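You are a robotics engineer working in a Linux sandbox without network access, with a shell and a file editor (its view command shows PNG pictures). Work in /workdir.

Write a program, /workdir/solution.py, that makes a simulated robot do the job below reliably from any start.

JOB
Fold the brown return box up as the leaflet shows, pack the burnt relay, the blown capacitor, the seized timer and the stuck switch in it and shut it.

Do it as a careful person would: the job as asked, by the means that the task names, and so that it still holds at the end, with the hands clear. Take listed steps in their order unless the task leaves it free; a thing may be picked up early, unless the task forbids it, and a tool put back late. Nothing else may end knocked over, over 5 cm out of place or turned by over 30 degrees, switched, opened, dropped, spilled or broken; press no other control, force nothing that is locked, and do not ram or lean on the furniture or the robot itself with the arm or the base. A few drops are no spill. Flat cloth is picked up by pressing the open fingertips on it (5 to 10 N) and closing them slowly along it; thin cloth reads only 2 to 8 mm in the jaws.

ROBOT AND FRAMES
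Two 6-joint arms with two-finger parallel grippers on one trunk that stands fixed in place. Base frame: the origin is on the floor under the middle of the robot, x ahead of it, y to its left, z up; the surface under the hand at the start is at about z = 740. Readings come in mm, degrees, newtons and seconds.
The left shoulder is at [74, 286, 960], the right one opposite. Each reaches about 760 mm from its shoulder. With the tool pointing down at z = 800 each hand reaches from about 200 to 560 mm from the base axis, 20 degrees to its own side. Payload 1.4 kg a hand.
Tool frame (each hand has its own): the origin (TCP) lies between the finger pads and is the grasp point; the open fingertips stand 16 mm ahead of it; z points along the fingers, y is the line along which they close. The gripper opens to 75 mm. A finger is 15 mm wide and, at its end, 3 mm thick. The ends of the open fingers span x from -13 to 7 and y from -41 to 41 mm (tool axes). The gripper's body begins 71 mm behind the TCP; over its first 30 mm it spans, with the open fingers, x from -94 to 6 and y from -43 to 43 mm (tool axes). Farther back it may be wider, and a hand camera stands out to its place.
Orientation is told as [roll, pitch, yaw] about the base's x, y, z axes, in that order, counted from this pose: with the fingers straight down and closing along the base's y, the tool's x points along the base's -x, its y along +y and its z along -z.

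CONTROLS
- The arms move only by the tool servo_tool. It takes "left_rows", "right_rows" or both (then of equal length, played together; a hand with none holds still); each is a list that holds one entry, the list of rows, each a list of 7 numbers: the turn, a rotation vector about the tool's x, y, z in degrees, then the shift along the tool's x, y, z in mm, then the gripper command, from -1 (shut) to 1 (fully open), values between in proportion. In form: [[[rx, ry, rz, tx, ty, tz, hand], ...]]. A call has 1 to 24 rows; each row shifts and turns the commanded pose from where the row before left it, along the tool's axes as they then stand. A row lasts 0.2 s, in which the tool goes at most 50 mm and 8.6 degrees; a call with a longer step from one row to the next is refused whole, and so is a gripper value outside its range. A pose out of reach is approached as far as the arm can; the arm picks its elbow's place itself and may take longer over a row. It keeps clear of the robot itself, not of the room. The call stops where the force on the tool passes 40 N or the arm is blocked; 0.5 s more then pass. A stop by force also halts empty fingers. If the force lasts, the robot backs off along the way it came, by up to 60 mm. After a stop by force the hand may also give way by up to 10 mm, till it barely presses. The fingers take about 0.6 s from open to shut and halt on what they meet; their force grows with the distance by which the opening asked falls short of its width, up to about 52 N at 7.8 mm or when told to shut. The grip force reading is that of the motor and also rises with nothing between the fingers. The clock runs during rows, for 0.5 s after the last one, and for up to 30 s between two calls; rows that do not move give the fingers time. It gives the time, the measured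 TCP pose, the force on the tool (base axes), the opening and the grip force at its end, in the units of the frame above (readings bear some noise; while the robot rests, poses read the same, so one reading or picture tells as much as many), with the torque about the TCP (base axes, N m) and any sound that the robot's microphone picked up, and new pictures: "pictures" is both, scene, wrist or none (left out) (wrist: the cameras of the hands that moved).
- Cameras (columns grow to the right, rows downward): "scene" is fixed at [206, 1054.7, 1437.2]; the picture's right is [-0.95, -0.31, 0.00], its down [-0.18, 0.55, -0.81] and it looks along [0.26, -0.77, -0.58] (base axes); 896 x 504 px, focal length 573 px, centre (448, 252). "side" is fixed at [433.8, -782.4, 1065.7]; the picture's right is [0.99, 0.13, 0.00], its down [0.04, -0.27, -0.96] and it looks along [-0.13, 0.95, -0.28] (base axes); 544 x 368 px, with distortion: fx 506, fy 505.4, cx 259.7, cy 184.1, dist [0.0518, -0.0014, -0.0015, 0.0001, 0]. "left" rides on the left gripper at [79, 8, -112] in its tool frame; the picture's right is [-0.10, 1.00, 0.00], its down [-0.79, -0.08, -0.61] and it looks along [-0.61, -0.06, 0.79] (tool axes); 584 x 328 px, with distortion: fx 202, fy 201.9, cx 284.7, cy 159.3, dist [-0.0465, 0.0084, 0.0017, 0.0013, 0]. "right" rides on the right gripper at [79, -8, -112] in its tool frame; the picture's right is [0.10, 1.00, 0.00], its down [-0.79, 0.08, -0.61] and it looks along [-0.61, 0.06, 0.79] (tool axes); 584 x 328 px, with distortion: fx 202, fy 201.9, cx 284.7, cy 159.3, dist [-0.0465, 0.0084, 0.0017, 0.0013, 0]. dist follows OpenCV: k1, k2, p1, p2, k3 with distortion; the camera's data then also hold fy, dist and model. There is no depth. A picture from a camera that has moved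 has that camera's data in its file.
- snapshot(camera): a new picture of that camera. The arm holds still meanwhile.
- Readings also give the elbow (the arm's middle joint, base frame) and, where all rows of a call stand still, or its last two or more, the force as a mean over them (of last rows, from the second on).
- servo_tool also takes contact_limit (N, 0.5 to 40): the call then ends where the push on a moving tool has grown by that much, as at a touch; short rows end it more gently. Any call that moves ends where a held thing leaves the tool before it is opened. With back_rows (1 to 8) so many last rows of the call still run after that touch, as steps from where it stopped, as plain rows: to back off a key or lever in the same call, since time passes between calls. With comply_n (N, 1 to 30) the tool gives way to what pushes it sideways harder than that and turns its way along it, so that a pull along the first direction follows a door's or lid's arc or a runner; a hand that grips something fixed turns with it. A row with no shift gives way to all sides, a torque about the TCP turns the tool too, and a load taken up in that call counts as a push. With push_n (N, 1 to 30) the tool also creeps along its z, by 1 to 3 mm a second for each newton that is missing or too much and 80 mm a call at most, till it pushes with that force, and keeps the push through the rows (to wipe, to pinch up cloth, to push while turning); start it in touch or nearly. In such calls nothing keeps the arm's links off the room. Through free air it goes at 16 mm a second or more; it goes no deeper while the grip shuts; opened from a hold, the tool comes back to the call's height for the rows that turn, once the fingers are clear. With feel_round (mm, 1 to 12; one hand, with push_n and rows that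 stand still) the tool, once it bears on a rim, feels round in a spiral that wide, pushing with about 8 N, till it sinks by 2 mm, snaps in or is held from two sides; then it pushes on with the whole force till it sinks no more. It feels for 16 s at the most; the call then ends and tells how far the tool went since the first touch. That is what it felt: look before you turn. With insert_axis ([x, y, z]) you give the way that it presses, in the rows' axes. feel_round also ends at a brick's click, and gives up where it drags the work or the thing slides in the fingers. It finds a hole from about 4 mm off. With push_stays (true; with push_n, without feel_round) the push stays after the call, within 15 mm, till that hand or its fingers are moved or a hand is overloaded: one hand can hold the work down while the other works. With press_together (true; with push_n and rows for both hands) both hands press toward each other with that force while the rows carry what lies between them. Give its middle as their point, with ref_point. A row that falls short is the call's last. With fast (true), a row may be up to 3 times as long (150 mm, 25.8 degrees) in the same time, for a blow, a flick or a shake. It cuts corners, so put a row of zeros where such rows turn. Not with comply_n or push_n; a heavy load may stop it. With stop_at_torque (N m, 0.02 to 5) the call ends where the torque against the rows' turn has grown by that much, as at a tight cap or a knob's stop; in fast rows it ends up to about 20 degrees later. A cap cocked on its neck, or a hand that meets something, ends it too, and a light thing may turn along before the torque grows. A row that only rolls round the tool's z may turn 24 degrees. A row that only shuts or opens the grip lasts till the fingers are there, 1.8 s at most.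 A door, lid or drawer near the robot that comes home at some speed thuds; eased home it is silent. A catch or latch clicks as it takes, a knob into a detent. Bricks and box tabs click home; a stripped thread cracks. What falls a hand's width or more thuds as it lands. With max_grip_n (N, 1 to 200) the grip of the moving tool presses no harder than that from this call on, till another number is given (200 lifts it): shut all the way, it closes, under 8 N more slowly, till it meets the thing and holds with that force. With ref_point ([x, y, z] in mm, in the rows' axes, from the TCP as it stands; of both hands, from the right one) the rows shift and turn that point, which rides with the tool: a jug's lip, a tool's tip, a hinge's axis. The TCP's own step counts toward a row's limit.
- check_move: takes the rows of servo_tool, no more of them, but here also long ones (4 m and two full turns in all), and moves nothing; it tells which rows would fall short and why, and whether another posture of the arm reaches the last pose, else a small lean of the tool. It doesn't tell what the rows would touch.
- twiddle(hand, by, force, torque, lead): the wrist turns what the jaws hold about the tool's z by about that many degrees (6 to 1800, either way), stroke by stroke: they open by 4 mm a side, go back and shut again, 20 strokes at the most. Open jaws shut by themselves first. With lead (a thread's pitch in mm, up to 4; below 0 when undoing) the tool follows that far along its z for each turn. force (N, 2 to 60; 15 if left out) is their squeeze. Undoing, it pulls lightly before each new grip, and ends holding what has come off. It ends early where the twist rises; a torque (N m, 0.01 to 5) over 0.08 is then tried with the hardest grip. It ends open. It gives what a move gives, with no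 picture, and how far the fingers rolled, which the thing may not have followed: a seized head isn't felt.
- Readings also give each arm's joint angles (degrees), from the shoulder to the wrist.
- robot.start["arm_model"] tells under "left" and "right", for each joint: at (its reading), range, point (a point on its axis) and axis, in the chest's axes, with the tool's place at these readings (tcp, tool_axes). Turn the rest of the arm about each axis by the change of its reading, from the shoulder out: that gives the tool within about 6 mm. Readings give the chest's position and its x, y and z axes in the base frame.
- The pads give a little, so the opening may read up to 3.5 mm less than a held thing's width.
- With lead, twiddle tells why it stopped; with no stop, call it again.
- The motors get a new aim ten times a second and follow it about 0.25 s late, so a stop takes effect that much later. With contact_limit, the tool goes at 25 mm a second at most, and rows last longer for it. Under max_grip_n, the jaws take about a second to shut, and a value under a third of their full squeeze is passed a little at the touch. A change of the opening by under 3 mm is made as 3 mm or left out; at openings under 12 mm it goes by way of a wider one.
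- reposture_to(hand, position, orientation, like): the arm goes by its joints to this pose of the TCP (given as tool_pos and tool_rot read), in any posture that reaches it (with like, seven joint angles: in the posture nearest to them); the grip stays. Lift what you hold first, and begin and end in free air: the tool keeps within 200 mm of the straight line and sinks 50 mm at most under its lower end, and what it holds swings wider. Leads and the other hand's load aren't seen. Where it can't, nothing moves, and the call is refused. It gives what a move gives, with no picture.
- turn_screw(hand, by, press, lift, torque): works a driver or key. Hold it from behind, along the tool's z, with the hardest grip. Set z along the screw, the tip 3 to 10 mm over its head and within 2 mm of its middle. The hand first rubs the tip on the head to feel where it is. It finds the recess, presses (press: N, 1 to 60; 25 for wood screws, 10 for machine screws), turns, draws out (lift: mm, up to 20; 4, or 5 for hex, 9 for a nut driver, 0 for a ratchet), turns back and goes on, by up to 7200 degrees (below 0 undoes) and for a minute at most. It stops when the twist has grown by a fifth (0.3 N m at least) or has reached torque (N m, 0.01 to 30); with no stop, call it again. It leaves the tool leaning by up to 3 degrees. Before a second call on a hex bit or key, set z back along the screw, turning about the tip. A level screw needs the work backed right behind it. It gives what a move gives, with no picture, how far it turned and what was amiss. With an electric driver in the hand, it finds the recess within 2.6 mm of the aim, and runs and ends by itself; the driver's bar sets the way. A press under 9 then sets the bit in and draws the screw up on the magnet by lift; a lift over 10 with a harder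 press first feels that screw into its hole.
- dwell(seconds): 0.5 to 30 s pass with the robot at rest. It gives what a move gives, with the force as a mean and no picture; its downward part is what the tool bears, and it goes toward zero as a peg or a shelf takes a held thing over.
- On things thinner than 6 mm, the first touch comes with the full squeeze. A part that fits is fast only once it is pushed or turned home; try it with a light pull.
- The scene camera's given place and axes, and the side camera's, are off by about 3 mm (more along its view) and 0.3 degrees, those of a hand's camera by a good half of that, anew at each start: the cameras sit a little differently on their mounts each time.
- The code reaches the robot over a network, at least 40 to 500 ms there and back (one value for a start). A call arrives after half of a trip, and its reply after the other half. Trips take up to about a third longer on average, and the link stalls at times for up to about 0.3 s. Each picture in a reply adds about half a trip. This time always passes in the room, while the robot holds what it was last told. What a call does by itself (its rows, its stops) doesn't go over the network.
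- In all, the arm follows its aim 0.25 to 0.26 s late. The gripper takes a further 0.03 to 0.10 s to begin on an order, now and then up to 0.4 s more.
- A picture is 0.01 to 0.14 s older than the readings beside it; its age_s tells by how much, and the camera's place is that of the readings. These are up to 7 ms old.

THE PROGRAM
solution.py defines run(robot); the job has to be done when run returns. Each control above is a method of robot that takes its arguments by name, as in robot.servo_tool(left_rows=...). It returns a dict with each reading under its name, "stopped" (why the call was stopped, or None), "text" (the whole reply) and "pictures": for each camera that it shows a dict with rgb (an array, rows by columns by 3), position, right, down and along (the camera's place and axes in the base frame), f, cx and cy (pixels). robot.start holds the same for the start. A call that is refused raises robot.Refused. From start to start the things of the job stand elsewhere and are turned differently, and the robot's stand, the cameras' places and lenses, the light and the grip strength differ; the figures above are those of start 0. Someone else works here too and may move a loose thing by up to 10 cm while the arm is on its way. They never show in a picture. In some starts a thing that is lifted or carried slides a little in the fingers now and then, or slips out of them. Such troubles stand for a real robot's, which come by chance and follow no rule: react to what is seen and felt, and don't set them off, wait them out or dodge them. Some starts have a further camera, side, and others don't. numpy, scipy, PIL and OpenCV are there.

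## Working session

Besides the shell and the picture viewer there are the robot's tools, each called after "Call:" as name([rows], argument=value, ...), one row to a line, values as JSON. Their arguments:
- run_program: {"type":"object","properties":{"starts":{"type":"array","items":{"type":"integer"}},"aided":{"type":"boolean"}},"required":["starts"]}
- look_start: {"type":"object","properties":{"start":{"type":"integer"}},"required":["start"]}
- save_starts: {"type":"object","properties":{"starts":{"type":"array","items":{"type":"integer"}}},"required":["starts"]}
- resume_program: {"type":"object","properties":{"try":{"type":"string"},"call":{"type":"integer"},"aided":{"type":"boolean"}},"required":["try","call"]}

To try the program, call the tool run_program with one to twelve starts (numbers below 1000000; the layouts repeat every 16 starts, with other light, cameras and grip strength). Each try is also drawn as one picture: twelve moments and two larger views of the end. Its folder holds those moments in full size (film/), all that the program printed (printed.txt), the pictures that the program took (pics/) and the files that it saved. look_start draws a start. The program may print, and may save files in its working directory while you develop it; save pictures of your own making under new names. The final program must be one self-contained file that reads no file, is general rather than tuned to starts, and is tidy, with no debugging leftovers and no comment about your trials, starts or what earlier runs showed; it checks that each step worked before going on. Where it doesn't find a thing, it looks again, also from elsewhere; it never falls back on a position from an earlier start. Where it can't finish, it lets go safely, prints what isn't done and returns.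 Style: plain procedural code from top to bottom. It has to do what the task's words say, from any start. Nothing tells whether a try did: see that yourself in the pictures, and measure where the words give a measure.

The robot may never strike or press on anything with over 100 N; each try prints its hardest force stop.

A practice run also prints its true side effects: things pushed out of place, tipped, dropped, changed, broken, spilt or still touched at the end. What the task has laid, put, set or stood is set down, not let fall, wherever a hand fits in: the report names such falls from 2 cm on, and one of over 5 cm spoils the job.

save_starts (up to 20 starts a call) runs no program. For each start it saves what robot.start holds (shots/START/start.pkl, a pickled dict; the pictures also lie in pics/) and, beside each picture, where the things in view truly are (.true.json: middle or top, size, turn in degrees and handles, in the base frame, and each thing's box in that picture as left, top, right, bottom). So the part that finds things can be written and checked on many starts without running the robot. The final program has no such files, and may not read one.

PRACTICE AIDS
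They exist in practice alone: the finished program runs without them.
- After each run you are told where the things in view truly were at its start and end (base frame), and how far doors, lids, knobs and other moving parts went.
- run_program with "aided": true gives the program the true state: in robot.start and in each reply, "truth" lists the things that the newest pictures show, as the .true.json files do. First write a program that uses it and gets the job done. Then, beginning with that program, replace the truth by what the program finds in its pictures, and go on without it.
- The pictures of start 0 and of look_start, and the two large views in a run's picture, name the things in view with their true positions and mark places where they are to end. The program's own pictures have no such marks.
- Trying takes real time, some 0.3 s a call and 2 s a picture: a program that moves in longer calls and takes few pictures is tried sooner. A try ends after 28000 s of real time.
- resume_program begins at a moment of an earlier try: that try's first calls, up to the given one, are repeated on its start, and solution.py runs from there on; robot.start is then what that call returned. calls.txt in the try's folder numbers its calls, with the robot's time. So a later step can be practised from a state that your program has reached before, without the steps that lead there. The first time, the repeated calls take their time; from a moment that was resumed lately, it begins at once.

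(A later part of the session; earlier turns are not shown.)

```bash
cd /workdir && cat p/a_arm.py
```

```text
"""Folds the return box as its leaflet shows, packs the four failed parts and shuts it.

Lengths are in mm, angles in degrees, forces in N. Points of the box are told as (u, v, z):
u across it to the right, v from the middle of its floor toward the lid, z up from the table.
"""
import re
from itertools import product
from types import SimpleNamespace

import cv2
import numpy as np
from scipy.spatial.transform import Rotation

TABLE = 740.0
UP = np.array([0.0, 0.0, 1.0])
HANDS = ('left', 'right')
SIGN = {'left': -1, 'right': 1}
OTHER = {'left': 'right', 'right': 'left'}
DOWN = np.diag([-1.0, 1.0, -1.0])       # tool axes with the fingers straight down
TIP = np.array([0.0, 0.0, 16.0])        # the shut fingertips, in tool axes
STIFFNESS = np.array([80, 80, 80, 10, 10, 10.0])        # of the joints, N m per radian
LIMITS = np.array([[-148, 173], [-88, 118], [2, 175], [-88, 88], [2, 178], [-118, 118.0]])
EASY = LIMITS + np.array([[6, -6], [6, -6], [40, -8], [4, -4], [6, -6], [5, -5]])

BULK = np.array([(x, y * side, z) for side in (-1, 1) for x, y, z in (      # corners of a hand and its camera
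    (96, 29, -99), (110, 29, -117), (76, 29, -143), (-96, 45, -71), (6, 45, -71), (6, 45, -130), (-80, 45, -130))])
BALLS = np.array([(4, 50, -3, 43), (4, -50, -3, 43), (-40, 0, -78, 117), (105, 0, -126, 41)])    # its room at the trunk

S = SimpleNamespace()       # all that the program knows at the moment


class Trouble(Exception):
    """A step that could not be done."""


# ---------------------------------------------------------------- geometry

def unit(v):
    v = np.asarray(v, float)
    return v / np.linalg.norm(v, axis=-1, keepdims=True)


def cos(a):
    return np.cos(np.radians(a))


def sin(a):
    return np.sin(np.radians(a))


def heading(v):
    return np.degrees(np.arctan2(v[1], v[0]))


def way(a):
    return np.array([cos(a), sin(a), 0.0])


def wrap(a, period=360):
    return (a + period / 2) % period - period / 2


def apart(place, others):
    """How far a place is from the nearest of some others, as seen from above."""
    return min([np.linalg.norm((place - other)[:2]) for other in others] + [999])


def turn(axis, a):
    return Rotation.from_rotvec(unit(axis) * np.radians(a)).as_matrix()


def upright(yaw=0, lean=0, toward=(1, 0, 0)):
    """Tool axes with the fingers down and turned by yaw, their tips then swung toward a side."""
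    return turn(np.cross(toward, UP), lean) @ turn(UP, yaw) @ DOWN


def shoulder(hand):
    return np.array([60.0, -300.0 * SIGN[hand], TABLE])


def across(hand, place, line, lean=0, toward=None):
    """Tool axes with the jaws closing along a line, the tips swung against it by lean."""
    bearing = heading(place - shoulder(hand))
    yaw = bearing + wrap(heading(line) - 90 - bearing, 180)
    return upright(yaw, lean, -line if toward is None else toward)


# ---------------------------------------------------------------- the arms

def arm_pose(hand, q):
    """TCP, tool axes, and a point and the axis of each joint, at the joint angles q."""
    s = SIGN[hand]
    points = np.array([[60, 0, 919], [80, 0, 960], [80, 0, 1224], [325, 0, 1284], [365, 0, 1210],
                       [325, 0, 1174.7], [280.8, 0, 1043.7]]) - [0, 300 * s, 0]
    axes = np.array([[0, 0, s], [0, 1, 0], [0, 1, 0], [0, 1, 0], [-s, 0, 0], [0, 0, -s]], float)
    turns = Rotation.from_rotvec(axes * np.radians(q - [0, 0, 90, 90, 90, 0])[:, None]).as_matrix()
    R, t, at, along = np.eye(3), np.zeros(3), [], []
    for point, axis, T in zip(points, axes, turns):
        at.append(R @ point + t)
        along.append(R @ axis)
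        R, t = R @ T, t + R @ (point - T @ point)
    return R @ points[6] + t, R @ DOWN, np.array(at), np.array(along)


def joints(hand):
    return np.array(S.reply[hand + '_joint angles'], float)[[0, 1, 3, 4, 5, 6]]


def converge(hand, tcp, R, q):
    """Joint angles near q for a pose, and by how much they miss it."""
    q = np.array(q, float)
    for _ in range(40):
        p, Q, at, along = arm_pose(hand, q)
        miss = np.r_[tcp - p, 200 * Rotation.from_matrix(R @ Q.T).as_rotvec()]
        if np.linalg.norm(miss) < 0.05:
            break
        J = np.vstack([np.cross(along, p - at).T, 200 * along.T])
        step = np.degrees(np.linalg.solve(J.T @ J + 50 * np.eye(6), J.T @ miss))
        q = np.clip(q + step * min(1, 20 / np.abs(step).max()), *LIMITS.T)
    return q, np.linalg.norm(miss)


def posture(hand, place, R, ref=TIP):
    """Joint angles that put the tool's point ref at a place, and by how much they miss it."""
    bearing = heading(place - shoulder(hand))
    roll = np.clip(wrap(bearing - heading(R[:, 1]) + 90) * SIGN[hand], -110, 110)
    return converge(hand, place - R @ ref, R, [bearing * SIGN[hand], 20, 90, 70, 90, roll])


def reaches(hand, place, R, ref=TIP):
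    """Whether the arm takes a pose with ease, clear of the table, of the robot's trunk and of the leaflet's board."""
    x, y, z = (place + (BALLS[:, :3] - ref) @ R.T).T
    beam = np.hypot(np.maximum(x - 120, 0), np.maximum(z - 848, 0)) - BALLS[:, 3]
    column = np.hypot(x[3] - 85, y[3] - shoulder(hand)[1]) - 35
    if (place + (BULK - ref) @ R.T)[:, 2].min() < TABLE + 8 or min(*beam, column) < S.margin:
        return False
    q, miss = posture(hand, np.asarray(place, float), R, ref)
    x, y, z = (S.board[:, None] - arm_pose(hand, q)[2][3:]).T
    board = np.hypot(np.maximum(x * cos(30) - z * sin(30), 0), np.maximum(y, 0))
    return miss < 0.5 and np.all(q > EASY[:, 0]) and np.all(q < EASY[:, 1]) and board.min() > 70


def swing_to_reach(hand, axis, poses, ref=TIP, most=40):
    """The least turn about an axis that lets the arm reach all the poses."""
    for a in sorted(range(-most, most + 1, 5), key=abs):
        T = turn(axis, a)
        if all(reaches(hand, place, T @ R, ref) for place, R in poses):
            return T
    raise Trouble('the %s hand cannot reach its work' % hand)


def read_pose(hand):
    R = Rotation.from_euler('xyz', S.reply[hand + '_tool_rot'], degrees=True).as_matrix() @ DOWN
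    return np.array(S.reply[hand + '_tool_pos'], float), R


def tip(hand, ref=TIP):
    p, R = read_pose(hand)
    return p + R @ ref


def aim(hand, ref=TIP):
    p, R = S.command[hand]
    return p + R @ ref


def force(hand):
    return np.array(S.reply[hand + '_force'], float)


def opening(hand):
    return S.reply[hand + '_opening']


def pad(R, side, gap):
    """The end of the finger that lies toward a side, in tool axes, with the jaws open by gap."""
    return TIP + [0, np.sign(R[:, 1] @ side) * gap / 2, 0]


def to(place, R=None, gap=None, rows=0):
    """A waypoint; what is None stays as it is."""
    return place, R, gap, rows


def pressing(hand, place, R, F, ref=TIP, gap=None, rows=0):
    """The waypoint that makes the soft arm press with the force F while it rests at a place."""
    q, _ = posture(hand, place, R, ref)
    p0, Q0, at, along = arm_pose(hand, q)
    p, Q, _, _ = arm_pose(hand, q + np.degrees(np.cross(along, place - at) @ F / 1000 / STIFFNESS))
    return to(place + p + Q @ ref - p0 - Q0 @ ref, Q @ Q0.T @ R, gap, rows)


def spread(hand, path, ref, step, swing):
    """Poses of the TCP and openings, one for each row, along the waypoints of the point ref."""
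    (p, R), gap = S.command[hand], S.gap[hand]
    poses = []
    for place, Q, new_gap, rows in path:
        start = p + R @ ref
        place = start if place is None else np.asarray(place, float)
        new_gap = gap if new_gap is None else new_gap
        twist = Rotation.from_matrix(R.T @ (R if Q is None else Q)).as_rotvec()
        far, angle = np.linalg.norm(place - start), np.degrees(np.linalg.norm(twist))
        n = int(max(rows - 1, far / step - 0.01, angle / swing, (far + angle) / 48, 0)) + 1
        for k in np.arange(1, n + 1) / n:
            Rk = R @ Rotation.from_rotvec(twist * k).as_matrix()
            poses.append((start + (place - start) * k - Rk @ ref, Rk, gap + (new_gap - gap) * k))
        p, R, gap = poses[-1]
    return poses


def at_trunk():
    return "robot's body" in S.reply['text']


def command_reached(hand, before, row, shortfall):
    """Sets the command to where the robot left it in a row that fell short by so many mm and degrees."""
    (p, R, _), (q, Q, S.gap[hand]) = before, row
    twist = Rotation.from_matrix(Q.T @ R).as_rotvec()
    back = np.minimum(shortfall / (np.array([np.linalg.norm(p - q), np.degrees(np.linalg.norm(twist))]) + 1e-6), 1)
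    S.command[hand] = q + back[0] * (p - q), Q @ Rotation.from_rotvec(back[1] * twist).as_matrix()


def play(plans, **options):
    """Sends the poses of one hand or both as rows. Tells whether they all ran."""
    total = max(map(len, plans.values()))
    for first in range(0, total, 24):
        rows, sent = {}, {}
        for hand, poses in plans.items():
            sent[hand] = [(*S.command[hand], S.gap[hand])] + [
                poses[min(k, len(poses) - 1)] for k in range(first, min(first + 24, total))]
            rows[hand + '_rows'] = [[
                [float(x) for x in (*np.degrees(Rotation.from_matrix(R.T @ Q).as_rotvec()), *(R.T @ (q - p)),
                                    np.clip(gap / 37.5 - 1, -1, 1))]
                for (p, R, _), (q, Q, gap) in zip(sent[hand], sent[hand][1:])]]
        S.reply = S.robot.servo_tool(**rows, **options)
        S.clicks += S.reply['text'].count('click')
        S.margin = min(S.margin + 4 * at_trunk(), 32)
        short = re.search(r'(left|right) hand out of reach.*?row (\d+).*?short by ([\d.]+) mm and ([\d.]+)', S.reply['text'])
        for hand in plans:
            last = int(short[2]) if short else len(sent[hand]) - 1
            shortfall = short.group(3, 4) if short and short[1] == hand else (0, 0)
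            command_reached(hand, *sent[hand][last - 1:last + 1], np.array(shortfall, float))
        if S.reply['stopped']:
            S.command = {hand: read_pose(hand) for hand in HANDS}
            for hand in S.pinned.keys() - plans.keys():
                move(hand, [pressing(hand, tip(hand), *S.pinned[hand][1:])], step=12)
        if S.reply['stopped'] or short:
            return False
    return True


def move(hand, path, ref=TIP, step=25, swing=8, **options):
    return play({hand: spread(hand, path, ref, step, swing)}, **options)


def lifted(hand, place, R, ref, clear):
    """A place raised to a clear height, and drawn in as far as the arm needs there; and the joint angles."""
    place = place + UP * max(0, TABLE + clear - place[2])
    for _ in range(8):
        q, miss = posture(hand, place, R, ref)
        if miss < 1 and q[2] > 30:
            break
        place = place + 15 * unit((shoulder(hand) - place) * [1, 1, 0])
    return place, q, miss


def route(hand, place, R, gap=None, ref=TIP, clear=100):
    """Waypoints up to a clear height, over by the joints, and down to a place."""
    start, Q = aim(hand, ref), S.command[hand][1]
    if np.linalg.norm((start - place)[:2]) < 30 and np.trace(Q.T @ R) > 2.8:
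        return [to(place, R, gap)]
    if hand == 'left' and fold('back wall') > 25 and min(start[1], place[1]) < 120:
        clear = max(clear, 190)     # over the raised lid
    a, qa, miss = lifted(hand, start, Q, ref, clear)
    if miss > 2:
        a, qa = start, joints(hand)
    b, qb, miss = lifted(hand, place, R, ref, clear)
    if miss > 2:
        raise Trouble('the %s hand cannot reach its work' % hand)
    path = [to(a)] if a[2] > start[2] + 1 else []
    n = int(np.abs(qb - qa).max() / 7) + 1
    for k in range(1, n):
        p, Q, _, _ = arm_pose(hand, qa + (qb - qa) * k / n)
        p = p + Q @ ref
        path.append(to([p[0], p[1], np.clip(p[2], min(a[2], b[2]), max(a[2], b[2]) + 30)], Q))
    return path + [to(b, R, gap)] + ([to(place)] if np.linalg.norm(b - place) > 1 else [])


def go(hand, place, R, gap=None, ref=TIP, clear=100):
    """Takes a hand through free air to a place."""
    for _ in range(2):
        move(hand, route(hand, place, R, gap, ref, clear), ref, step=40, swing=8.4)
        if np.linalg.norm(tip(hand, ref) - place) < 25:
            return
        if np.linalg.norm(lag(hand, ref)) > 22:
            S.command[hand] = read_pose(hand)
        if at_trunk():
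            move(hand, [to(tip(hand) + [60, 0, 10])])
        elif 'other arm' in S.reply['text']:
            move(hand, [to(tip(hand) + [-15, -70 * SIGN[hand], 0])])
    raise Trouble('the %s hand was stopped on its way' % hand)


def go_both(left, right, clear=100):
    """Takes both hands through free air, each to its (place, axes, opening)."""
    goals = dict(zip(HANDS, (left, right)))
    play({hand: spread(hand, route(hand, *goal, clear=clear), TIP, 40, 8.4) for hand, goal in goals.items()})
    for hand in sorted(HANDS, key=lambda hand: hand + ' hand out of reach' in S.reply['text']):
        if np.linalg.norm(tip(hand) - goals[hand][0]) > 25:
            go(hand, *goals[hand], clear=clear)


def lag(hand, ref=TIP):
    """How far the command is ahead of where the hand has got to."""
    return aim(hand, ref) - tip(hand, ref)


def settle(hand, place, ref=TIP):
    """Makes up for what a hand in free air falls short of a place."""
    if np.linalg.norm(place - tip(hand, ref)) > 2.5:
        move(hand, [to(place + lag(hand, ref))], ref, step=15)


def grip(hand, newtons):
    move(hand, [to(None, gap=0)], max_grip_n=newtons)
    return opening(hand)


def release(hand, gap, away):
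    """Opens the jaws where the hand is and draws it away."""
    move(hand, [to(None, gap=gap), to(tip(hand) + away)], step=20)


def resting(hand):
    """A place, axes and opening that keep a hand out of the way and out of the pictures."""
    return np.array([215.0, -420.0 * SIGN[hand], TABLE + 190]), upright(-35 * SIGN[hand]), 0


def rest(hand):
    if np.linalg.norm(tip(hand) - resting(hand)[0]) > 40:
        go(hand, *resting(hand), clear=150)


def pin(hand, place, R, push=14, shove=0):
    """Holds the card down with the shut fingers, which stand over the place. That also tells the table's height."""
    ahead, F = lag(hand) * [1, 1, 0], shove - push * UP
    S.pinned[hand] = place, R, F
    if not move(hand, [to(place + ahead + 15 * UP), to(place + ahead - 3 * UP), pressing(hand, place + ahead, R, F)], step=12):
        raise Trouble('the %s hand could not hold the card down' % hand)
    if tip(hand)[2] < TABLE + 16:
        S.offset[hand][2] = tip(hand)[2] - TABLE - 2.5


def unpin(hand):
    if hand in S.pinned:
        place, R, _ = S.pinned.pop(hand)
        move(hand, [to(tip(hand) - 5 * UP, R), to(place + 100 * UP)])
```

```bash
cd /workdir && cat p/d_parts.py
```

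```text
# ---------------------------------------------------------------- moving the parts

GRASP = np.array([-4.0, 0.0, 6.0])      # the point of the tool that goes to a part's middle
THINNEST = 12       # the least that the jaws read with a part in them
PARKING = [np.array([x, y, TABLE]) for x in (621, 546) for y in (-335, -262)]
HANDOVER = [np.array([x, y, TABLE]) for x in (450, 380, 310, 510) for y in (-100, -170, -30)]
FLAT_STATION = (400, -10, 0)        # x, y and heading for the sides and ears
MAIN_STATION = (388, -170, 90)      # for the front wall, the flap, packing and shutting
WING_STATIONS = {'right': (310, -30, 0), 'left': (318, -66, 18)}


def off_blank(place, pose):
    """How far a place is from the flat blank when that lies at x, y and heading."""
    x, y, a = np.moveaxis(np.asarray(pose, float), -1, 0)
    u = np.abs((place[0] - x) * sin(a) - (place[1] - y) * cos(a))
    v = (place[0] - x) * cos(a) + (place[1] - y) * sin(a)
    return np.min([np.hypot(np.maximum(u - half, 0), np.maximum(np.maximum(low - v, v - high), 0))
                   for half, low, high in ((141, -137, 134), (129, 134, 268), (88, -186, 324))], 0)


def box_pose():
    return np.array([*S.origin[:2], S.heading])


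def room_at(place):
    return off_blank(place, box_pose()) > 40


def survey():
    """Rough places of the parts, seen from the next pair of lookouts."""
    S.surveys += 1
    go_both(*(lookout(hand, (S.surveys - 1) % 3) for hand in HANDS), clear=200)
    views = [upright_view(take_view(hand)) for hand in HANDS] + [take_view('scene')]
    rest('left')
    return spot_parts(views, -365 if S.surveys < 3 else -480)


def make_room(hand):
    if hand == 'left' or tip('left')[1] < 300:
        rest(OTHER[hand])


def inspect(place):
    """The parts round a place as a hand's camera shows them from close by, the nearest first."""
    hand = 'right' if apart(place, [shoulder('right')]) < max(665, apart(place, [shoulder('left')])) else 'left'
    out = (place - shoulder(hand)) * [1, 1, 0]
    spot = shoulder(hand) + unit(out) * np.clip(np.linalg.norm(out), 190, 560) + 95 * UP
    for shift, lean in product((0, 30, 60), (5, -10, 20, -25, 35)):
        R = upright(heading(out), lean, out)
        if reaches(hand, spot + [shift, 0, 0], R):
            break
    make_room(hand)
    go(hand, spot + [shift, 0, 0], R, 75)
    return parts_near(take_view(hand), place)


def comb():
    """Goes over the table with close looks, for parts that hide their labels. Gives the first new places."""
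    for x, y in ((335, -265), (335, -50), (550, -50), (550, -265), (335, 160), (500, 160)):
        places = [part.place for part in inspect(np.array([x, y, TABLE])) if apart(part.place, S.parked) > 45]
        if places:
            return places
    return []


def hover(hand, part, R, ref, enough):
    """Brings the open hand over a part, till its camera shows that near enough to the aim. Tells whether it does."""
    for _ in range(3):
        go(hand, part.place + (55 + 37 * abs(R[2, 1])) * UP, R, 75, ref, 70)
        seen = parts_near(take_view(hand), part.place, 80)
        off = apart(part.place, [other.place for other in seen])
        if off > 55 or off > 28 and seen[0].name != part.name:
            return False
        part.place, part.yaw = seen[0].place, seen[0].yaw
        if off < enough:
            return True
    return False


def choose_grip(part, goals, others):
    """A hand, tool axes and opening to take a part with, and the first goal that it can be set down at."""
    picks = []
    for hand, quarter, pitch in product(HANDS, (0, 180, 90, 270), range(-25, 46, 5)):
        yaw, gap = part.yaw + quarter, min(part.size[quarter % 180 == 0] + 28, 75)
        R = upright(yaw, pitch, way(yaw))
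        corners = np.vstack([BULK - GRASP, [(0, side * (gap / 2 + 6), 10) for side in (-1, 1)]]) @ R.T
        room = min(apart(part.place + corner, others) for corner in corners if corner[2] < 22)
        if all(reaches(hand, part.place + z * UP, R, GRASP) for z in (12, 62)):
            misses = sum(np.trace(Q.T @ R) > 2.6 for Q in S.missed)
            cost = abs(pitch - 15) + 25 * (quarter % 180 > 0) + 6 * max(38 - room, 0) + 15 * misses
            picks.append((cost, hand, R, gap, pitch))
    for place, yaw, steepest in goals:
        for _, hand, R, gap, pitch in sorted(picks, key=lambda pick: pick[0]):
            Q = upright(yaw, pitch, way(yaw))
            if pitch <= steepest and all(reaches(hand, place + z * UP, Q, GRASP) for z in (12, 62)):
                return hand, R, gap, place, Q
    return None


def draw_into_reach(part, others):
    """Presses the fingertips on a part that lies where it cannot be gripped, and draws it over the table."""
    hand = min(HANDS, key=lambda hand: apart(part.place, [shoulder(hand)]))
    out, top = part.place - shoulder(hand), PART_TOP * UP
    axes = [upright(heading(out) + roll * SIGN[hand], lean, out)
            for lean in (0, -15, 15, -30, 30, -40, 40, 45, 50, 55, 60) for roll in (0, 90)]
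    axes += [upright(0, lean, (-1, 0, 0)) for lean in (20, 30, 40)]
    axes = [R for R in axes if all(reaches(hand, part.place + z * UP, R) for z in (15, 55))]
    pulls = [r * way(a) for r in (50, 80, 110) for a in range(0, 360, 15)]
    pulls = [pull for pull in pulls if axes and reaches(hand, part.place + pull + top, axes[0]) and all(
        room_at(part.place + k * pull) and apart(part.place + k * pull, others) > 55 for k in (0.5, 1))]
    if not pulls:
        raise Trouble('the %s is out of reach' % part.name)
    R, pull = axes[0], min(pulls, key=lambda pull: apart(part.place + pull, HANDOVER))
    rest(OTHER[hand])
    if hover(hand, part, R, TIP, 15):
        S.spots.append(part.place)
        start = part.place + top + lag(hand) * [1, 1, 0]
        move(hand, [to(None, gap=0), to(start + 12 * UP, rows=4), to(start - 4 * UP), pressing(hand, start, R, -4 * UP)], step=10)
        move(hand, [pressing(hand, start + k * pull, R, 2 * unit(pull) - 4 * UP) for k in (0, 0.5, 1)], step=12)
        part.place = tip(hand) * [1, 1, 0] + TABLE * UP
        move(hand, [to(tip(hand), R), to(tip(hand) + 60 * UP)])


def take_part(part, goals, others):
    """Picks a part up. Gives the hand and where to put it, or None if it is no longer or not yet held."""
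    relays = [(place, heading(place - shoulder(hand)), 45) for hand in HANDS[::-1] for place in HANDOVER
              if apart(place, others + [part.place]) > 75 and room_at(place)]
    choice = choose_grip(part, goals + relays, others)
    if not choice:
        return draw_into_reach(part, others)
    hand, R, gap, goal, Q = choice
    make_room(hand)
    before, found = part.yaw, hover(hand, part, R, GRASP, 28)
    twist = wrap(part.yaw - before, 180 if part.name in PARTS else 90)
    if not found or abs(twist) > 20:
        return None
    R, ahead = turn(UP, twist) @ R, lag(hand, GRASP) * [1, 1, 0]
    move(hand, [to(part.place + ahead + 50 * UP, R, gap), to(part.place + ahead + 26 * UP),
                to(part.place + ahead + 6 * UP, rows=4)], GRASP, step=15)
    S.level = tip(hand, GRASP)[2] - TABLE
    settle(hand, part.place + S.level * UP, GRASP)
    widest = gap - 20 if len(S.missed) < 2 and gap < 75 else 75
    if THINNEST < grip(hand, 20) < widest and S.level < 27:
        S.carrying, S.missed = (hand, part.place, R), []
        if carry(hand, part.place + (S.level + 40) * UP, R, 0):
            return hand, goal, Q
    S.missed.append(R)
    release(hand, 75, 45 * UP)
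    return None


def carry(hand, place, R, clear):
    """Takes the held part to a place. If it slips out, notes where it is to be looked for and tells so."""
    for _ in range(3):
        if not move(hand, route(hand, place, R, None, GRASP, clear), GRASP, step=25):
            move(hand, [to(None, rows=14)])     # empty jaws are slow to shut
        if opening(hand) < THINNEST:
            S.carrying = None
            S.spots.append(tip(hand, GRASP) * [1, 1, 0] + TABLE * UP)
            return False
        if np.linalg.norm(tip(hand, GRASP) - place) < 25:
            return True
    raise Trouble('the %s hand was stopped on its way' % hand)


def put_down(hand, place, R, clear):
    """Sets the held part down and lets it go. Tells whether it was held till then."""
    if not carry(hand, place + (S.level + 25) * UP, R, S.level + clear):
        return False
    move(hand, [to(place + lag(hand, GRASP) * [1, 1, 0] + (S.level - 12) * UP)], GRASP, step=7)
    S.carrying = None
    release(hand, np.clip(opening(hand) + 16, 35, 75), 60 * UP)
    return True


def park_parts():
    """Moves the parts out of the way, as far as there is room for them."""
    for _ in range(30):
        if len(S.parked) == len(PARTS):
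            S.spots = []
            return
        S.spots = [spot for spot in S.spots if apart(spot, S.parked) > 45]
        if not S.spots:
            S.spots = (comb() if S.surveys % 2 else []) + survey()
            continue
        S.spots.sort(key=lambda spot: (apart(spot, PARKING) > 70, off_blank(spot, FLAT_STATION), spot[0]))
        seen = [part for part in inspect(S.spots.pop(0)) if apart(part.place, S.parked) > 45]
        if not seen:
            continue
        part = seen[0]
        S.spots = [other.place for other in seen[1:]] + [
            spot for spot in S.spots if apart(spot, [other.place for other in seen]) > 45]
        others = S.spots + S.parked
        free = [place for place in PARKING if apart(place, others) > 58 and room_at(place)]
        if not free:
            S.spots.append(part.place)
            return
        taken = take_part(part, [(free[0], 0, 45)], others)
        if not taken:
            S.spots.append(part.place)
        elif put_down(*taken, 44):
            (S.parked if taken[1] is free[0] else S.spots).append(taken[1])
    raise Trouble('only %d of the parts were found' % len(S.parked))


# ---------------------------------------------------------------- pushing the flat blank into place

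MIDDLE, SPREAD = 65, 185        # v of the blank's centre of friction, and the radius at which that friction acts
OUTLINE = np.array([(side * u, v) for side in (-1, 1) for u, v in (
    (88, -186), (135, -132), (141, 0), (137, 128), (129, 190), (129, 260), (70, 324))], float)


def list_pushes():
    """Pushes on the blank's edge, which turn it, and drags on its face, which don't.

    For each: the point that it acts on, the way in from the edge, the motion (u, v, turn) and its length."""
    edges = [((side * u, v), (-side * du, dv)) for side in (-1, 1) for u, vs, du, dv in (
        (140, (-105, -55, 0, 40, 65, 100), 1, 0), (128, (200, 240), 1, 0), (112, [-137], 0, 1),
        (65, [-184], 0, 1), (0, [-184], 0, 1), (108, [268], 0.35, -0.94), (45, [324], 0, -1)) for v in vs]
    pushes = []
    for (point, inward), slant, length in product(edges, (-22, 0, 22), (20, 45, 80, 130)):
        lever, (du, dv, _) = np.subtract(point, (0, MIDDLE)), way(heading(inward) + slant)
        spin = (lever[0] * dv - lever[1] * du) / SPREAD ** 2
        scale = length / np.hypot(du - spin * lever[1], dv + spin * lever[0])
        pushes.append((*point, *inward, du * scale, dv * scale, np.degrees(spin * scale), length))
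    home = np.array([S.U, S.V])[:, :2] @ (FLAT_STATION - box_pose())[:2]
    shifts = [home] + [length * way(a)[:2] for length in (40, 85, 140) for a in range(0, 360, 24)]
    for point, shift in product(((0, 0), (0, 205), (-50, 0), (50, 0), (0, -55)), shifts):
        pushes.append((*point, 0, 0, *shift, 0, np.linalg.norm(shift)))
    return np.array(pushes)


def placed(poses, points):
    """x and y of points (u, v) of the box when it lies at poses (x, y, heading)."""
    a, u, v = poses[..., 2], points[..., 0], points[..., 1]
    return poses[..., :2] + np.stack([u * sin(a) + v * cos(a), v * sin(a) - u * cos(a)], -1)


def pushed(poses, pushes, share=1.0):
    """The poses of the blank after a share of each push."""
    du, dv, spin = np.moveaxis(share * pushes[..., 4:7], -1, 0)
    middle = placed(poses, np.array([0, MIDDLE]))
    a = poses[..., 2] + spin / 2
    middle = middle + np.sinc(spin / 360)[..., None] * np.stack([du * sin(a) + dv * cos(a),
                                                                  dv * sin(a) - du * cos(a)], -1)
    turned = np.concatenate([middle, (a + spin / 2)[..., None]], -1)
    return np.concatenate([placed(turned, np.array([0, -MIDDLE])), turned[..., 2:]], -1)


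def stroke(pushes):
    """How much farther than the blank the fingertip goes: in a drag it slips."""
    return np.where(pushes[..., 2:4].any(-1, keepdims=True), 1, 1.35)


def misplaced(poses, station):
    """How far poses are from a station; up to 1 will do."""
    off = poses - np.array(station)
    return np.sqrt((off[..., 0] / 20) ** 2 + (off[..., 1] / 25) ** 2 + (wrap(off[..., 2]) / 8) ** 2)


def pushing_hand(start, end):
    """For the ways of a fingertip: whether the left hand is the one to go them, and whether it can."""
    far = [np.maximum(*(np.linalg.norm(p - shoulder(hand)[:2], axis=-1) for p in (start, end))) for hand in HANDS]
    near = [np.minimum(*(np.linalg.norm(p - shoulder(hand)[:2], axis=-1) for p in (start, end))) for hand in HANDS]
    away = [np.maximum((unit(end - start) * unit(end - shoulder(hand)[:2])).sum(-1), 0) for hand in HANDS]
    cost = [np.where((n > 190) & (f < 570 - 110 * a ** 2), np.abs(f - 350), 999) for n, f, a in zip(near, far, away)]
    return cost[0] < cost[1], np.minimum(*cost) < 999


def plan_push(futile):
    """The first of a few pushes that take the blank to its station, clear of the leaflet, the parts and the edge."""
    pushes, poses, firsts, costs = list_pushes(), box_pose()[None], np.array([-1]), np.zeros(1)
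    corners = placed(poses[0], OUTLINE)
    best = (np.inf, None)
    for _ in range(6):
        i, k = np.indices((len(poses), len(pushes))).reshape(2, -1)
        ends = pushed(poses[i], pushes[k])
        start = placed(poses[i], pushes[k, :2] - 30 * pushes[k, 2:4])
        end = placed(pushed(poses[i], pushes[k], stroke(pushes[k])), pushes[k, :2])
        good = pushing_hand(start, end)[1] & on_free_ground(start + 35) & on_free_ground(end + 35)
        good &= np.minimum(start[:, 0], end[:, 0]) > max(S.near_edge, 255)
        for point in futile:
            good &= (firsts[i] >= 0) | (pushes[k, :2] != point).any(1)
        for place in S.parked + S.spots:
            good &= np.minimum(*(np.linalg.norm(p - place[:2], axis=1) for p in (start, end))) > 55
        i, k, ends = i[good], k[good], ends[good]
        cost = costs[i] + 1 + pushes[k, 7] / 250
        order = np.argsort(cost + 0.4 * misplaced(ends, FLAT_STATION))[:6000]
        i, k, ends, cost = i[order], k[order], ends[order], cost[order]
        good = np.ones(len(i), bool)
        for between in (pushed(poses[i], pushes[k], 0.5), ends):
            points = placed(between[:, None], OUTLINE)
            good &= on_free_ground(points).all(1) & (points[..., 0].max(1) < max(790, corners[:, 0].max()))
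            good &= points[..., 0].min(1) > min(150, corners[:, 0].min() - 10)
            for place in S.parked + S.spots:
                good &= off_blank(place, between) > min(42, off_blank(place, box_pose()) - 3)
        _, kept = np.unique(np.round(ends[good] / [20, 20, 8]), axis=0, return_index=True)
        kept = np.flatnonzero(good)[np.sort(kept)[:120]]
        if not len(kept):
            break
        poses, firsts, costs = ends[kept], np.where(firsts[i[kept]] < 0, k[kept], firsts[i[kept]]), cost[kept]
        totals = costs + 2 * np.maximum(misplaced(poses, FLAT_STATION) - 0.5, 0)
        best = min(best, (totals.min(), firsts[totals.argmin()]))
        if best[0] < costs.min() + 1:
            break
    if best[1] is None:
        raise Trouble('the blank cannot be pushed into place')
    return pushes[best[1]]


def push_points(push):
    """The way of the fingertip through a push or a drag."""
    points = [placed(box_pose(), push[:2] - 30 * push[2:4])]
    points += [placed(pushed(box_pose(), push, share * stroke(push)), push[:2] + 4 * push[2:4])
               for share in (0.05, 0.25, 0.5, 0.75, 1)]
    return [np.array([*point, TABLE]) for point in points]


def sliding_axes(hand, point, onward):
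    """Tool axes for a fingertip that slides over the table. It must not lean into its way, or it would jam."""
    out = unit(point - shoulder(hand))
    side = np.cross(UP, out)
    lean = np.interp(np.linalg.norm(point - shoulder(hand)), [400, 570], [0, 30]) * out
    for most in (18, 9, 0):
        tilt = lean - np.clip((lean @ onward + 4) * (side @ onward) / ((side @ onward) ** 2 + 0.05), -most, most) * side + 0.01 * out
        R = upright(heading(out), np.linalg.norm(tilt), tilt)
        if reaches(hand, point, R):
            break
    return swing_to_reach(hand, R[:, 1], [(point, R), (point + 60 * UP, R)]) @ R


def push_blank():
    """Takes the flat blank to its station, with a fingertip that slides on the table or presses on the card."""
    futile = []
    for _ in range(24):
        if misplaced(box_pose(), FLAT_STATION) < 1.15:
            return
        push = plan_push(futile)
        points = push_points(push)
        onward = unit(points[-1] - points[0])
        hand = 'left' if pushing_hand(points[0][:2], points[-1][:2])[0] else 'right'
        axes = [sliding_axes(hand, point, onward) for point in points]
        rest(OTHER[hand])
        go(hand, points[0] + 70 * UP, axes[0], 0, clear=70)
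        look(hand)
        before, points, ahead = box_pose(), push_points(push), lag(hand) * [1, 1, 0]
        move(hand, [to(points[0] + ahead + 18 * UP), to(points[0] + ahead - 9 * UP, rows=4)])
        depth = (tip(hand)[2] - TABLE) * UP
        path = [pressing(hand, point + depth, R, 2.5 * onward - 3 * UP) for point, R in zip(points, axes)]
        move(hand, path, step=14)
        short = np.clip((points[-1] - tip(hand)) @ onward, 0, 35)
        if short > 10:
            move(hand, [to(path[-1][0] + short * onward + 2 * UP)], step=14)
        move(hand, [to(tip(hand) - 4 * onward + 15 * UP, axes[-1]), to(tip(hand) - 10 * onward + 90 * UP)])
        S.fit[[0, 1, FOLDS]] = pushed(before, push)
        if not locate(take_view('scene'), 25, 130):
            find_again()
        go_by(hand)
        moved = np.linalg.norm(placed(box_pose(), push[:2]) - placed(before, push[:2]))
        futile = futile + [push[:2]] if moved < 0.3 * push[7] else []
    raise Trouble('the blank would not go into place')


def first_look():
    """Finds the blank, and roughly the parts, in the first pictures."""
    if not locate(S.first_views[0], 180, 230):
        find_again()
    corners = placed(box_pose(), OUTLINE)
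    S.bounds = np.vstack([corners + 12, (474, 9999), (9999, 215)])
    far_left = table_grid(475, 800, 285, 560, 12)
    S.board = far_left[~on_free_ground(far_left)]       # where the foot of the leaflet's board may be
    S.near_edge = corners[:, 0].min() + 15
    S.spots = spot_parts(S.first_views[:1] + [upright_view(view) for view in S.first_views[1:]], -365)


def clear_table():
    """Parks the parts and pushes the blank to where both hands reach it."""
    rest('left')
    park_parts()
    if not locate(take_view('scene')):
        find_again()
    push_blank()
    park_parts()
    if len(S.parked) < len(PARTS):
        raise Trouble('there is no room to put the parts aside')
```

```bash
cd /workdir && cat p/c_look.py; cat t59.py
```

```text
def merit(view, fit):
    return support(view, fit)[0]


def believable(view, fit, least=0.65):
    _, length, share = support(view, fit)
    return length > 12 and share > least


def shadow_pattern(view, fit, cell, half):
    """A map round the box of the ground that it hides from a camera (1), and of a rim round that (-1)."""
    shape = np.zeros((2 * half + 1, 2 * half + 1), np.uint8)
    for panel, R, t in zip(PANELS, *panel_frames(fit, view.pivot)):
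        rays = np.array(panel[4], float) @ R[:, :2].T + t - view.position
        shadow = view.position + rays * ((TABLE - view.position[2]) / np.minimum(rays[:, 2:], -20))
        cv2.fillConvexPoly(shape, np.round((shadow - fit[:3])[:, 1::-1] / cell + half).astype(np.int32), 1)
    return (2.0 * shape - cv2.dilate(shape, np.ones((9, 9)))).astype(np.float32)


def search(view, fit, spin, far):
    """Fits, within spin and far of the one given, whose shadows on the table cover most card and least else.

    The shadow of a tall box changes its shape from place to place, so the ground is gone over in parts."""
    cell, half, parts = 5, 76, 3 if fold('back wall') > 20 else 1
    near, found = cell * (far // cell // parts + 1), {}
    for shift in product(near * np.arange(1 - parts, parts, 2), repeat=2):
        x, y = fit[:2] + shift - near - cell * half
        size = 2 * (near + cell * half) + 1
        evidence = sample(view, (2 * view.card - 1) * view.free, table_grid(x, x + size, y, y + size, cell))
        for change in np.arange(-spin, spin + 1, 5):
            trial = np.r_[fit[:2] + shift, fit[2:FOLDS], fit[FOLDS] + change, fit[FOLDS + 1:]]
            scores = cv2.matchTemplate(evidence, shadow_pattern(view, trial, cell, half), cv2.TM_CCORR)
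            _, score, _, (j, i) = cv2.minMaxLoc(scores)
            trial[:2] += np.array([i, j]) * cell - near
            found[score] = trial
    return [found[score] for score in sorted(found)[-5:]]


def fit_view(view, shift=8, spin=1.5, unsure=()):
    """The best fit of the box near where it is believed to be; unsure gives folds with their ranges."""
    guess = S.fit.copy()
    guess[2:6] = TABLE + S.offset[view.camera][2], 0, 0, S.twist.get(view.camera, 0)
    tilt = (2, 3, 3, 2) if view.camera in HANDS else (1, 0.01, 0.01, 0.01)
    doubt = np.r_[shift, shift, tilt, spin, np.where(S.creased[1:], 3, 0.3)]
    loose = doubt.copy()
    ranges = [(FOLDS + NAMES.index(name), low, high) for name, low, high in unsure]
    for k, low, high in ranges:
        loose[k] = min(8, (high - low) / 4)

    def worth(fit):
        return merit(view, fit) - 0.5 * (((fit - guess) / doubt)[:FOLDS + 1] ** 2).sum() - 0.04 * np.abs(fit - guess).sum()

    def folded(fit, k, a):
        return np.r_[fit[:k], a, fit[k + 1:]]

    def varied(fit):
        return [fit] + [folded(fit, k, a) for k, low, high in ranges[:1] for a in np.arange(low + 8, high, 20)]

    def round_about(radius, step):
        return [guess + np.pad(radius * way(a)[:2], (0, len(guess) - 2)) for a in range(45, 405, step)]

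    undone = guess.copy()
    for k, low, high in ranges[1:]:
        undone[k] = np.clip(S.former[k], low, high)
    fit = max([refine(view, start, start, loose) for start in varied(guess)], key=worth)
    for starts in (round_about(1.5 * shift, 90), varied(undone) * bool(S.attempt), round_about(3 * shift, 60)):
        if support(view, fit)[2] < 0.93:
            fit = max([fit] + [refine(view, start, np.r_[guess[:2], start[2:]], loose) for start in starts], key=worth)
    for k, low, high in ranges:
        fit = max([folded(fit, k, a) for a in (fit[k], *np.arange(low, high + 1, 4))], key=worth)
        guess[k], doubt[k] = fit[k], 5
    return refine(view, fit, guess, doubt, (0.2, 0.1, 0.05)) if unsure else fit


def believe(fit):
    S.fit, S.origin, S.heading = fit, fit[:3], fit[FOLDS]
    S.U, S.V = way(S.heading - 90), way(S.heading)


def go_by(camera):
    """Shifts the believed place of the box to where a camera has it: each camera and its hand are a little off."""
    believe(np.r_[S.fit[:2] + S.offset[camera][:2] - S.offset[S.camera][:2], TABLE + S.offset[camera][2], S.fit[3:]])
    S.camera = camera


def adopt(fit, unsure):
    """Believes a fit's place of the box and, of its folds, those that were in doubt."""
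    told = [name in [other for other, _, _ in unsure] for name in NAMES[1:]]
    believe(np.r_[fit[:FOLDS + 1], np.where(told, fit[FOLDS + 1:], S.fit[FOLDS + 1:])])


def locate(view, spin=30, far=130, least=0.65):
    """Looks for the box farther afield in one view. Tells whether it is there.

    The folds that the present step has worked on may have come out otherwise than expected, or not at all."""
    go_by(view.camera)
    before, unsure = S.fit, [(name, -60 * ('ear' in name), 112) for name in S.changed]
    fits = []
    for folded in (before, S.former)[:1 + bool(unsure)]:
        trials = []
        for S.fit in search(view, np.r_[before[:3], 0, 0, 0, before[FOLDS], folded[FOLDS + 1:]], spin, far):
            trials.append(fit_view(view, 10, 4))
        S.fit = max(trials, key=lambda fit: merit(view, fit))
        fits += [(merit(view, S.fit), S.fit, [])] if folded is before else []
        if unsure:
            fit = fit_view(view, 14, 4, unsure)
            fits.append((0.9 * merit(view, fit) - 1, fit, unsure))
    _, fit, unsure = max(fits, key=lambda item: item[0])
    believe(before)
    if believable(view, fit, least):
        adopt(fit, unsure)
    return believable(view, fit, least)


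def look(camera, shift=8, spin=1.5, unsure=()):
    """Takes a picture and finds the box as that camera has it; a box far from its place stops the step."""
    view = take_view(camera)
    share = (0.5 if camera in S.compared else 1) * (camera != S.camera)
    shift = shift if camera in S.compared else 16
    go_by(camera)
    before = S.fit
    fit = fit_view(view, shift, spin, unsure)
    if not believable(view, fit):
        found = locate(take_view('scene'))
        go_by(camera)
        if not found:
            raise Trouble('the box was lost from sight')
        fit = fit_view(view, 14, 2, unsure)
    if believable(view, fit):
        adopt(fit, unsure)
    else:
        astray = apart(S.origin, [before[:3]]) > 30
        believe(before)
        if unsure or astray:
            raise Trouble('the box is not as it should be')
    if apart(S.origin, [before[:3]]) > 25 + 2 * shift:
        raise Trouble('the box has been moved')
    S.offset[camera] += (S.origin - before[:3]) * [share, share, 0]
    S.twist[camera] += 0.5 * (S.fit[5] - S.twist[camera])
    S.askew[camera] = S.fit[3:6].copy()
    S.compared.add(camera)
    return view


def find_again():
    """Looks for the box from above with each camera in turn. The scene camera shows a raised lid poorly."""
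    for hand in HANDS:
        unpin(hand)
        rest(hand)
    tall = fold('back wall') > 20
    spin = 40 if tall else 90 if S.creased.any() else 180
    cameras = [(hand, k) for k in range(3) for hand in HANDS[::-1]]
    cameras.insert(3 * tall, ('scene', 0))
    for least, (camera, k) in product((0.8, 0.65) if tall else [0.65], cameras):
        if camera in HANDS:
            go(camera, *lookout(camera, k), clear=200)
        view = take_view(camera)
        if camera in HANDS:
            go(camera, *resting(camera), clear=200)
        if locate(view, spin, 200, least):
            return
    raise Trouble('the box is not to be seen')


def lookout(hand, k=0):
    """A place, axes and opening from which a hand's camera sees much of the table."""
    x, y, lean = ((300, 150, 15), (410, 130, -5), (310, 340, 5))[k]
    if hand == 'right' and fold('back wall') > 20:      # clear of the raised lid
        y = max(y, 250)
    return np.array([x, -y * SIGN[hand], TABLE + 210]), upright(0, lean, (-1, 0, 0)), 75


def at(u, v, z=0):
    return S.origin + u * S.U + v * S.V + z * UP


def in_box(point):
    return np.array([S.U, S.V, UP]) @ (point - S.origin)


def fold(name):
    return S.fit[FOLDS + NAMES.index(name)]


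def creased(name):
    return bool(S.creased[NAMES.index(name)])


def expect(name, angle):
    S.fit[FOLDS + NAMES.index(name)] = angle
    S.creased[NAMES.index(name)] = True
    S.changed = [other for other in NAMES if other == name or other in S.changed]


def on_panel(name, u, v, lift=0, folds=()):
    """Where a point of the flat blank is now, or would be with some folds at other angles."""
    fit = np.r_[S.fit[:3], 0, 0, 0, S.fit[FOLDS:]]
    for other, angle in dict(folds).items():
        fit[FOLDS + NAMES.index(other)] = angle
    R, t = panel_frames(fit, S.origin)
    return R[NAMES.index(name)] @ [u, v, lift] + t[NAMES.index(name)]


# ---------------------------------------------------------------- finding the parts

PARTS = {'burnt relay': (40, 32, (5, 8)),       # length, width, and the middle as told from the red label
         'blown capacitor': (47, 33, (0, 7)),
         'seized timer': (54, 44, (11, 11)),
         'stuck switch': (42, 26, (0, 0))}
PART_TOP = 20.5


def righted(view, error):
    """The view with its camera turned back by the error found for it."""
    T = Rotation.from_rotvec(np.radians(error)).as_matrix().T
    return SimpleNamespace(**{**vars(view), 'position': view.pivot + T @ (view.position - view.pivot),
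                              'right': T @ view.right, 'down': T @ view.down, 'along': T @ view.along})


def redness(colour):
    red, green, blue = np.moveaxis(colour, -1, 0)
    return (red - green - np.maximum(green - blue, 0)) / (red + green + 0.15)


def red_marks(view, x0, x1, y0, y1, height=PART_TOP):
    """Middle, direction, length and breadth of each red patch at the height of a part's top."""
    grid = table_grid(x0, x1, y0, y1, 1, height)
    red = cv2.GaussianBlur(sample(view, redness(view.colour) * view.free, grid), (0, 0), 1.5)
    cores = red > np.maximum(0.055, 0.5 * cv2.dilate(red, np.ones((25, 25))))
    count, labels, stats, _ = cv2.connectedComponentsWithStats(cores.astype(np.uint8))
    marks = []
    for k in range(1, count):
        if 45 < stats[k, 4] < 750:
            points = grid[labels == k]
            spreads, axes = np.linalg.eigh(np.cov(points[:, :2].T))
            marks.append((points.mean(0), heading(axes[:, 1]), *np.sqrt(12 * np.abs(spreads[::-1]))))
    return marks


def patch(view, image, middle, yaw, xs, ys):
    x, y = np.meshgrid(xs, ys, indexing='ij')
    return sample(view, image, middle + x[..., None] * way(yaw) + y[..., None] * way(yaw + 90))


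def outline_merit(view, middle, yaw, length, width):
    """How well a top of that size, lying there, is marked out by edges and free of them inside."""
    logs = np.log(patch(view, view.colour, middle, yaw, np.arange(-34, 35), np.arange(-34, 35)) + 0.08)
    a, b, total = round(length / 2), round(width / 2), 0
    for image, a, b in ((logs, a, b), (logs.transpose(1, 0, 2), b, a)):
        steps = np.tanh(5 * np.abs(image[3:] - image[:-3]).max(2))[:, 37 - b:32 + b]
        lines = np.percentile(steps, 30, axis=1)
        total += lines[31 - a:35 - a].max() + lines[31 + a:35 + a].max() - lines[37 - a:29 + a].mean()
    return total / 4


def parts_near(view, place, far=130, height=PART_TOP):
    """The parts that a close view shows round a place: name, middle and direction of each."""
    parts = []
    for label, yaw, length, breadth in red_marks(view, place[0] - far, place[0] + far,
                                                 place[1] - far, place[1] + far, height):
        if not (17 < length < 38 and length > 1.5 * breadth):
            continue
        red, _, blue = np.median(patch(view, view.colour, label, yaw, np.arange(-16, 17), [-9, 9]), (0, 1))
        options = []
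        for name, (long, wide, (dx, dy)) in PARTS.items():
            for a in yaw + np.array([0, -5, 5, 180, 175, 185]):
                middle = label + dx * way(a) + dy * way(a + 90)
                dot = redness(patch(view, view.colour, label, a, np.arange(23, 28), np.arange(18, 23))).mean() > 0.1
                sign = {'seized timer': 2 * dot - 1, 'stuck switch': 2 * (blue - red > 0.15 * (blue + red)) - 1}
                options.append((outline_merit(view, middle, a, long, wide) + 0.6 * sign.get(name, 0), name, middle, a))
        score, name, middle, a = max(options, key=lambda option: option[0])
        if score > 0.25:
            parts.append(SimpleNamespace(name=name, place=middle * [1, 1, 0] + TABLE * UP, yaw=a, size=PARTS[name][:2]))
    if height == PART_TOP and apart(place, [part.place for part in parts]) > 35:
        parts += lumps_near(view, place, parts)
    return sorted(parts, key=lambda part: apart(place, [part.place]))


def lumps_near(view, place, parts):
    """Other things of a part's size, found by their sharp edges: after a fall a part may hide its label."""
    plain = view.free * (view.card < 0.7)
    for part in parts:
        corners = [part.place + turn(UP, part.yaw) @ (np.array([part.size[0] / 2 + 3, part.size[1] / 2 + 3, PART_TOP]) * corner)
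                   for corner in product((-1, 1), (-1, 1), (0, 1))]
        cv2.fillConvexPoly(plain, cv2.convexHull(project(view, corners).astype(np.int32)), 0)
    grid = table_grid(max(place[0] - 110, 225), place[0] + 120, max(place[1] - 110, -375), place[1] + 120, 1, 13)
    light = sample(view, view.light, grid)
    (dx, dy), soft = (np.gradient(cv2.GaussianBlur(light, (0, 0), blur)) for blur in (1.2, 4))
    edges = (np.hypot(dx, dy) - 1.2 * np.hypot(*soft) > 0.018) & (cv2.erode(sample(view, plain, grid), np.ones((7, 7))) > 0.99)
    count, labels = cv2.connectedComponents(cv2.dilate(edges.astype(np.uint8), np.ones((11, 11))))
    lumps = []
    for own in (edges & (labels == k) for k in range(1, count)):
        yaw = np.angle(((dx + 1j * dy)[own] ** 4).sum(), deg=True) / 4
        axes = np.array([way(yaw), way(yaw + 90)])
        low, high = np.percentile(grid[own] @ axes.T, [1, 99], axis=0)
        middle, size = (low + high) / 2 @ axes + TABLE * UP, high - low
        if own.sum() > 280 and 20 < min(size) and max(size) < 85 and apart(middle, [part.place for part in parts]) > 38:
            lumps.append(SimpleNamespace(name='fallen part', place=middle, yaw=yaw + 90 * (size[1] > size[0]), size=(54, 47)))
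    return lumps


def spot_parts(views, right_end):
    """Rough places of the parts in distant views."""
    spots = []
    for view in views:
        for middle, _, length, _ in red_marks(view, 130, 780, right_end, 240):
            ring = patch(view, view.colour, middle, 0, [-45, 0, 45], [-45, 0, 45]).reshape(-1, 3)
            plain = (np.ptp(ring, axis=1) < 0.2 * ring.max(1)) & (ring.min(1) > 0.2)
            if length < 40 and plain.sum() >= 3 and on_free_ground(middle):
                spots.append((np.linalg.norm(middle - view.position) / view.f, middle - PART_TOP * UP))
    places = []
    for _, place in sorted(spots, key=lambda spot: spot[0]):
        if all(np.linalg.norm(place - other) > 42 for other in places):
            places.append(place)
    return places


def upright_view(view):
    """A hand camera's view, set right by the box if that is in it."""
    fit = fit_view(view, 14, 0.5)
    return righted(view, fit[3:6]) if believable(view, fit) else view


def on_free_ground(points):
    """Whether points keep out of the far left of the table, where the leaflet stands, or within the blank's first place."""
    return (points[..., None, :2] <= S.bounds).all(-1).any(-1)
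import re,glob,sys,numpy as np
from vt import *
M=load_mod(ALL); S=M.S
def touch(bw,lid,fl,r=28):
    a=bw; v=81.5+48.9*M.cos(a); z=48.9*M.sin(a); a+=lid; v+=153.3*M.cos(a); z+=153.3*M.sin(a); a+=fl
    return np.array([v+r*M.cos(a), z+r*M.sin(a)])
part=int(sys.argv[1])
for d in sorted(glob.glob('runs/075*'))[part::2]:
    L=open(d+'/log.txt').read()
    for m in list(re.finditer(r'^(\d+) +tip_lid>look right TRUE (.*)',L,re.M))[:11]:
        T={k:float(v) for k,v in re.findall(r'(\w+)=(-?\d+)',m[2])}
        if not all(k in T for k in ('BW','LID','FL')): continue
        out=[]
        for mode in 'abc':
            view,_=shot(M,d.split("/")[-1],int(m[1]))
            M.go_by('right')
            uns=[('lid',38,84),('flap',0,76)]+([('back wall',80,92)] if mode=='c' else [])
            if mode!='b': fit=M.fit_view(view,8,1.5,uns)
            f=lambda n: fit[M.FOLDS+M.NAMES.index(n)]
            bw=90 if mode=='a' else f('back wall')
            e=touch(bw,f('lid'),f('flap'))-touch(T['BW'],T['LID'],T['FL'])
            out.append('%s %3.0f %3.0f %3.0f e(%3.0f,%3.0f) z%.0f rx%3.0f'%(mode,bw,f('lid'),f('flap'),*e,fit[2]-740,fit[3]))
        print(d[-3:],m[1],'T %2.0f %2.0f %2.0f'%(T['BW'],T['LID'],T['FL']),' | '.join(out),flush=True)
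```

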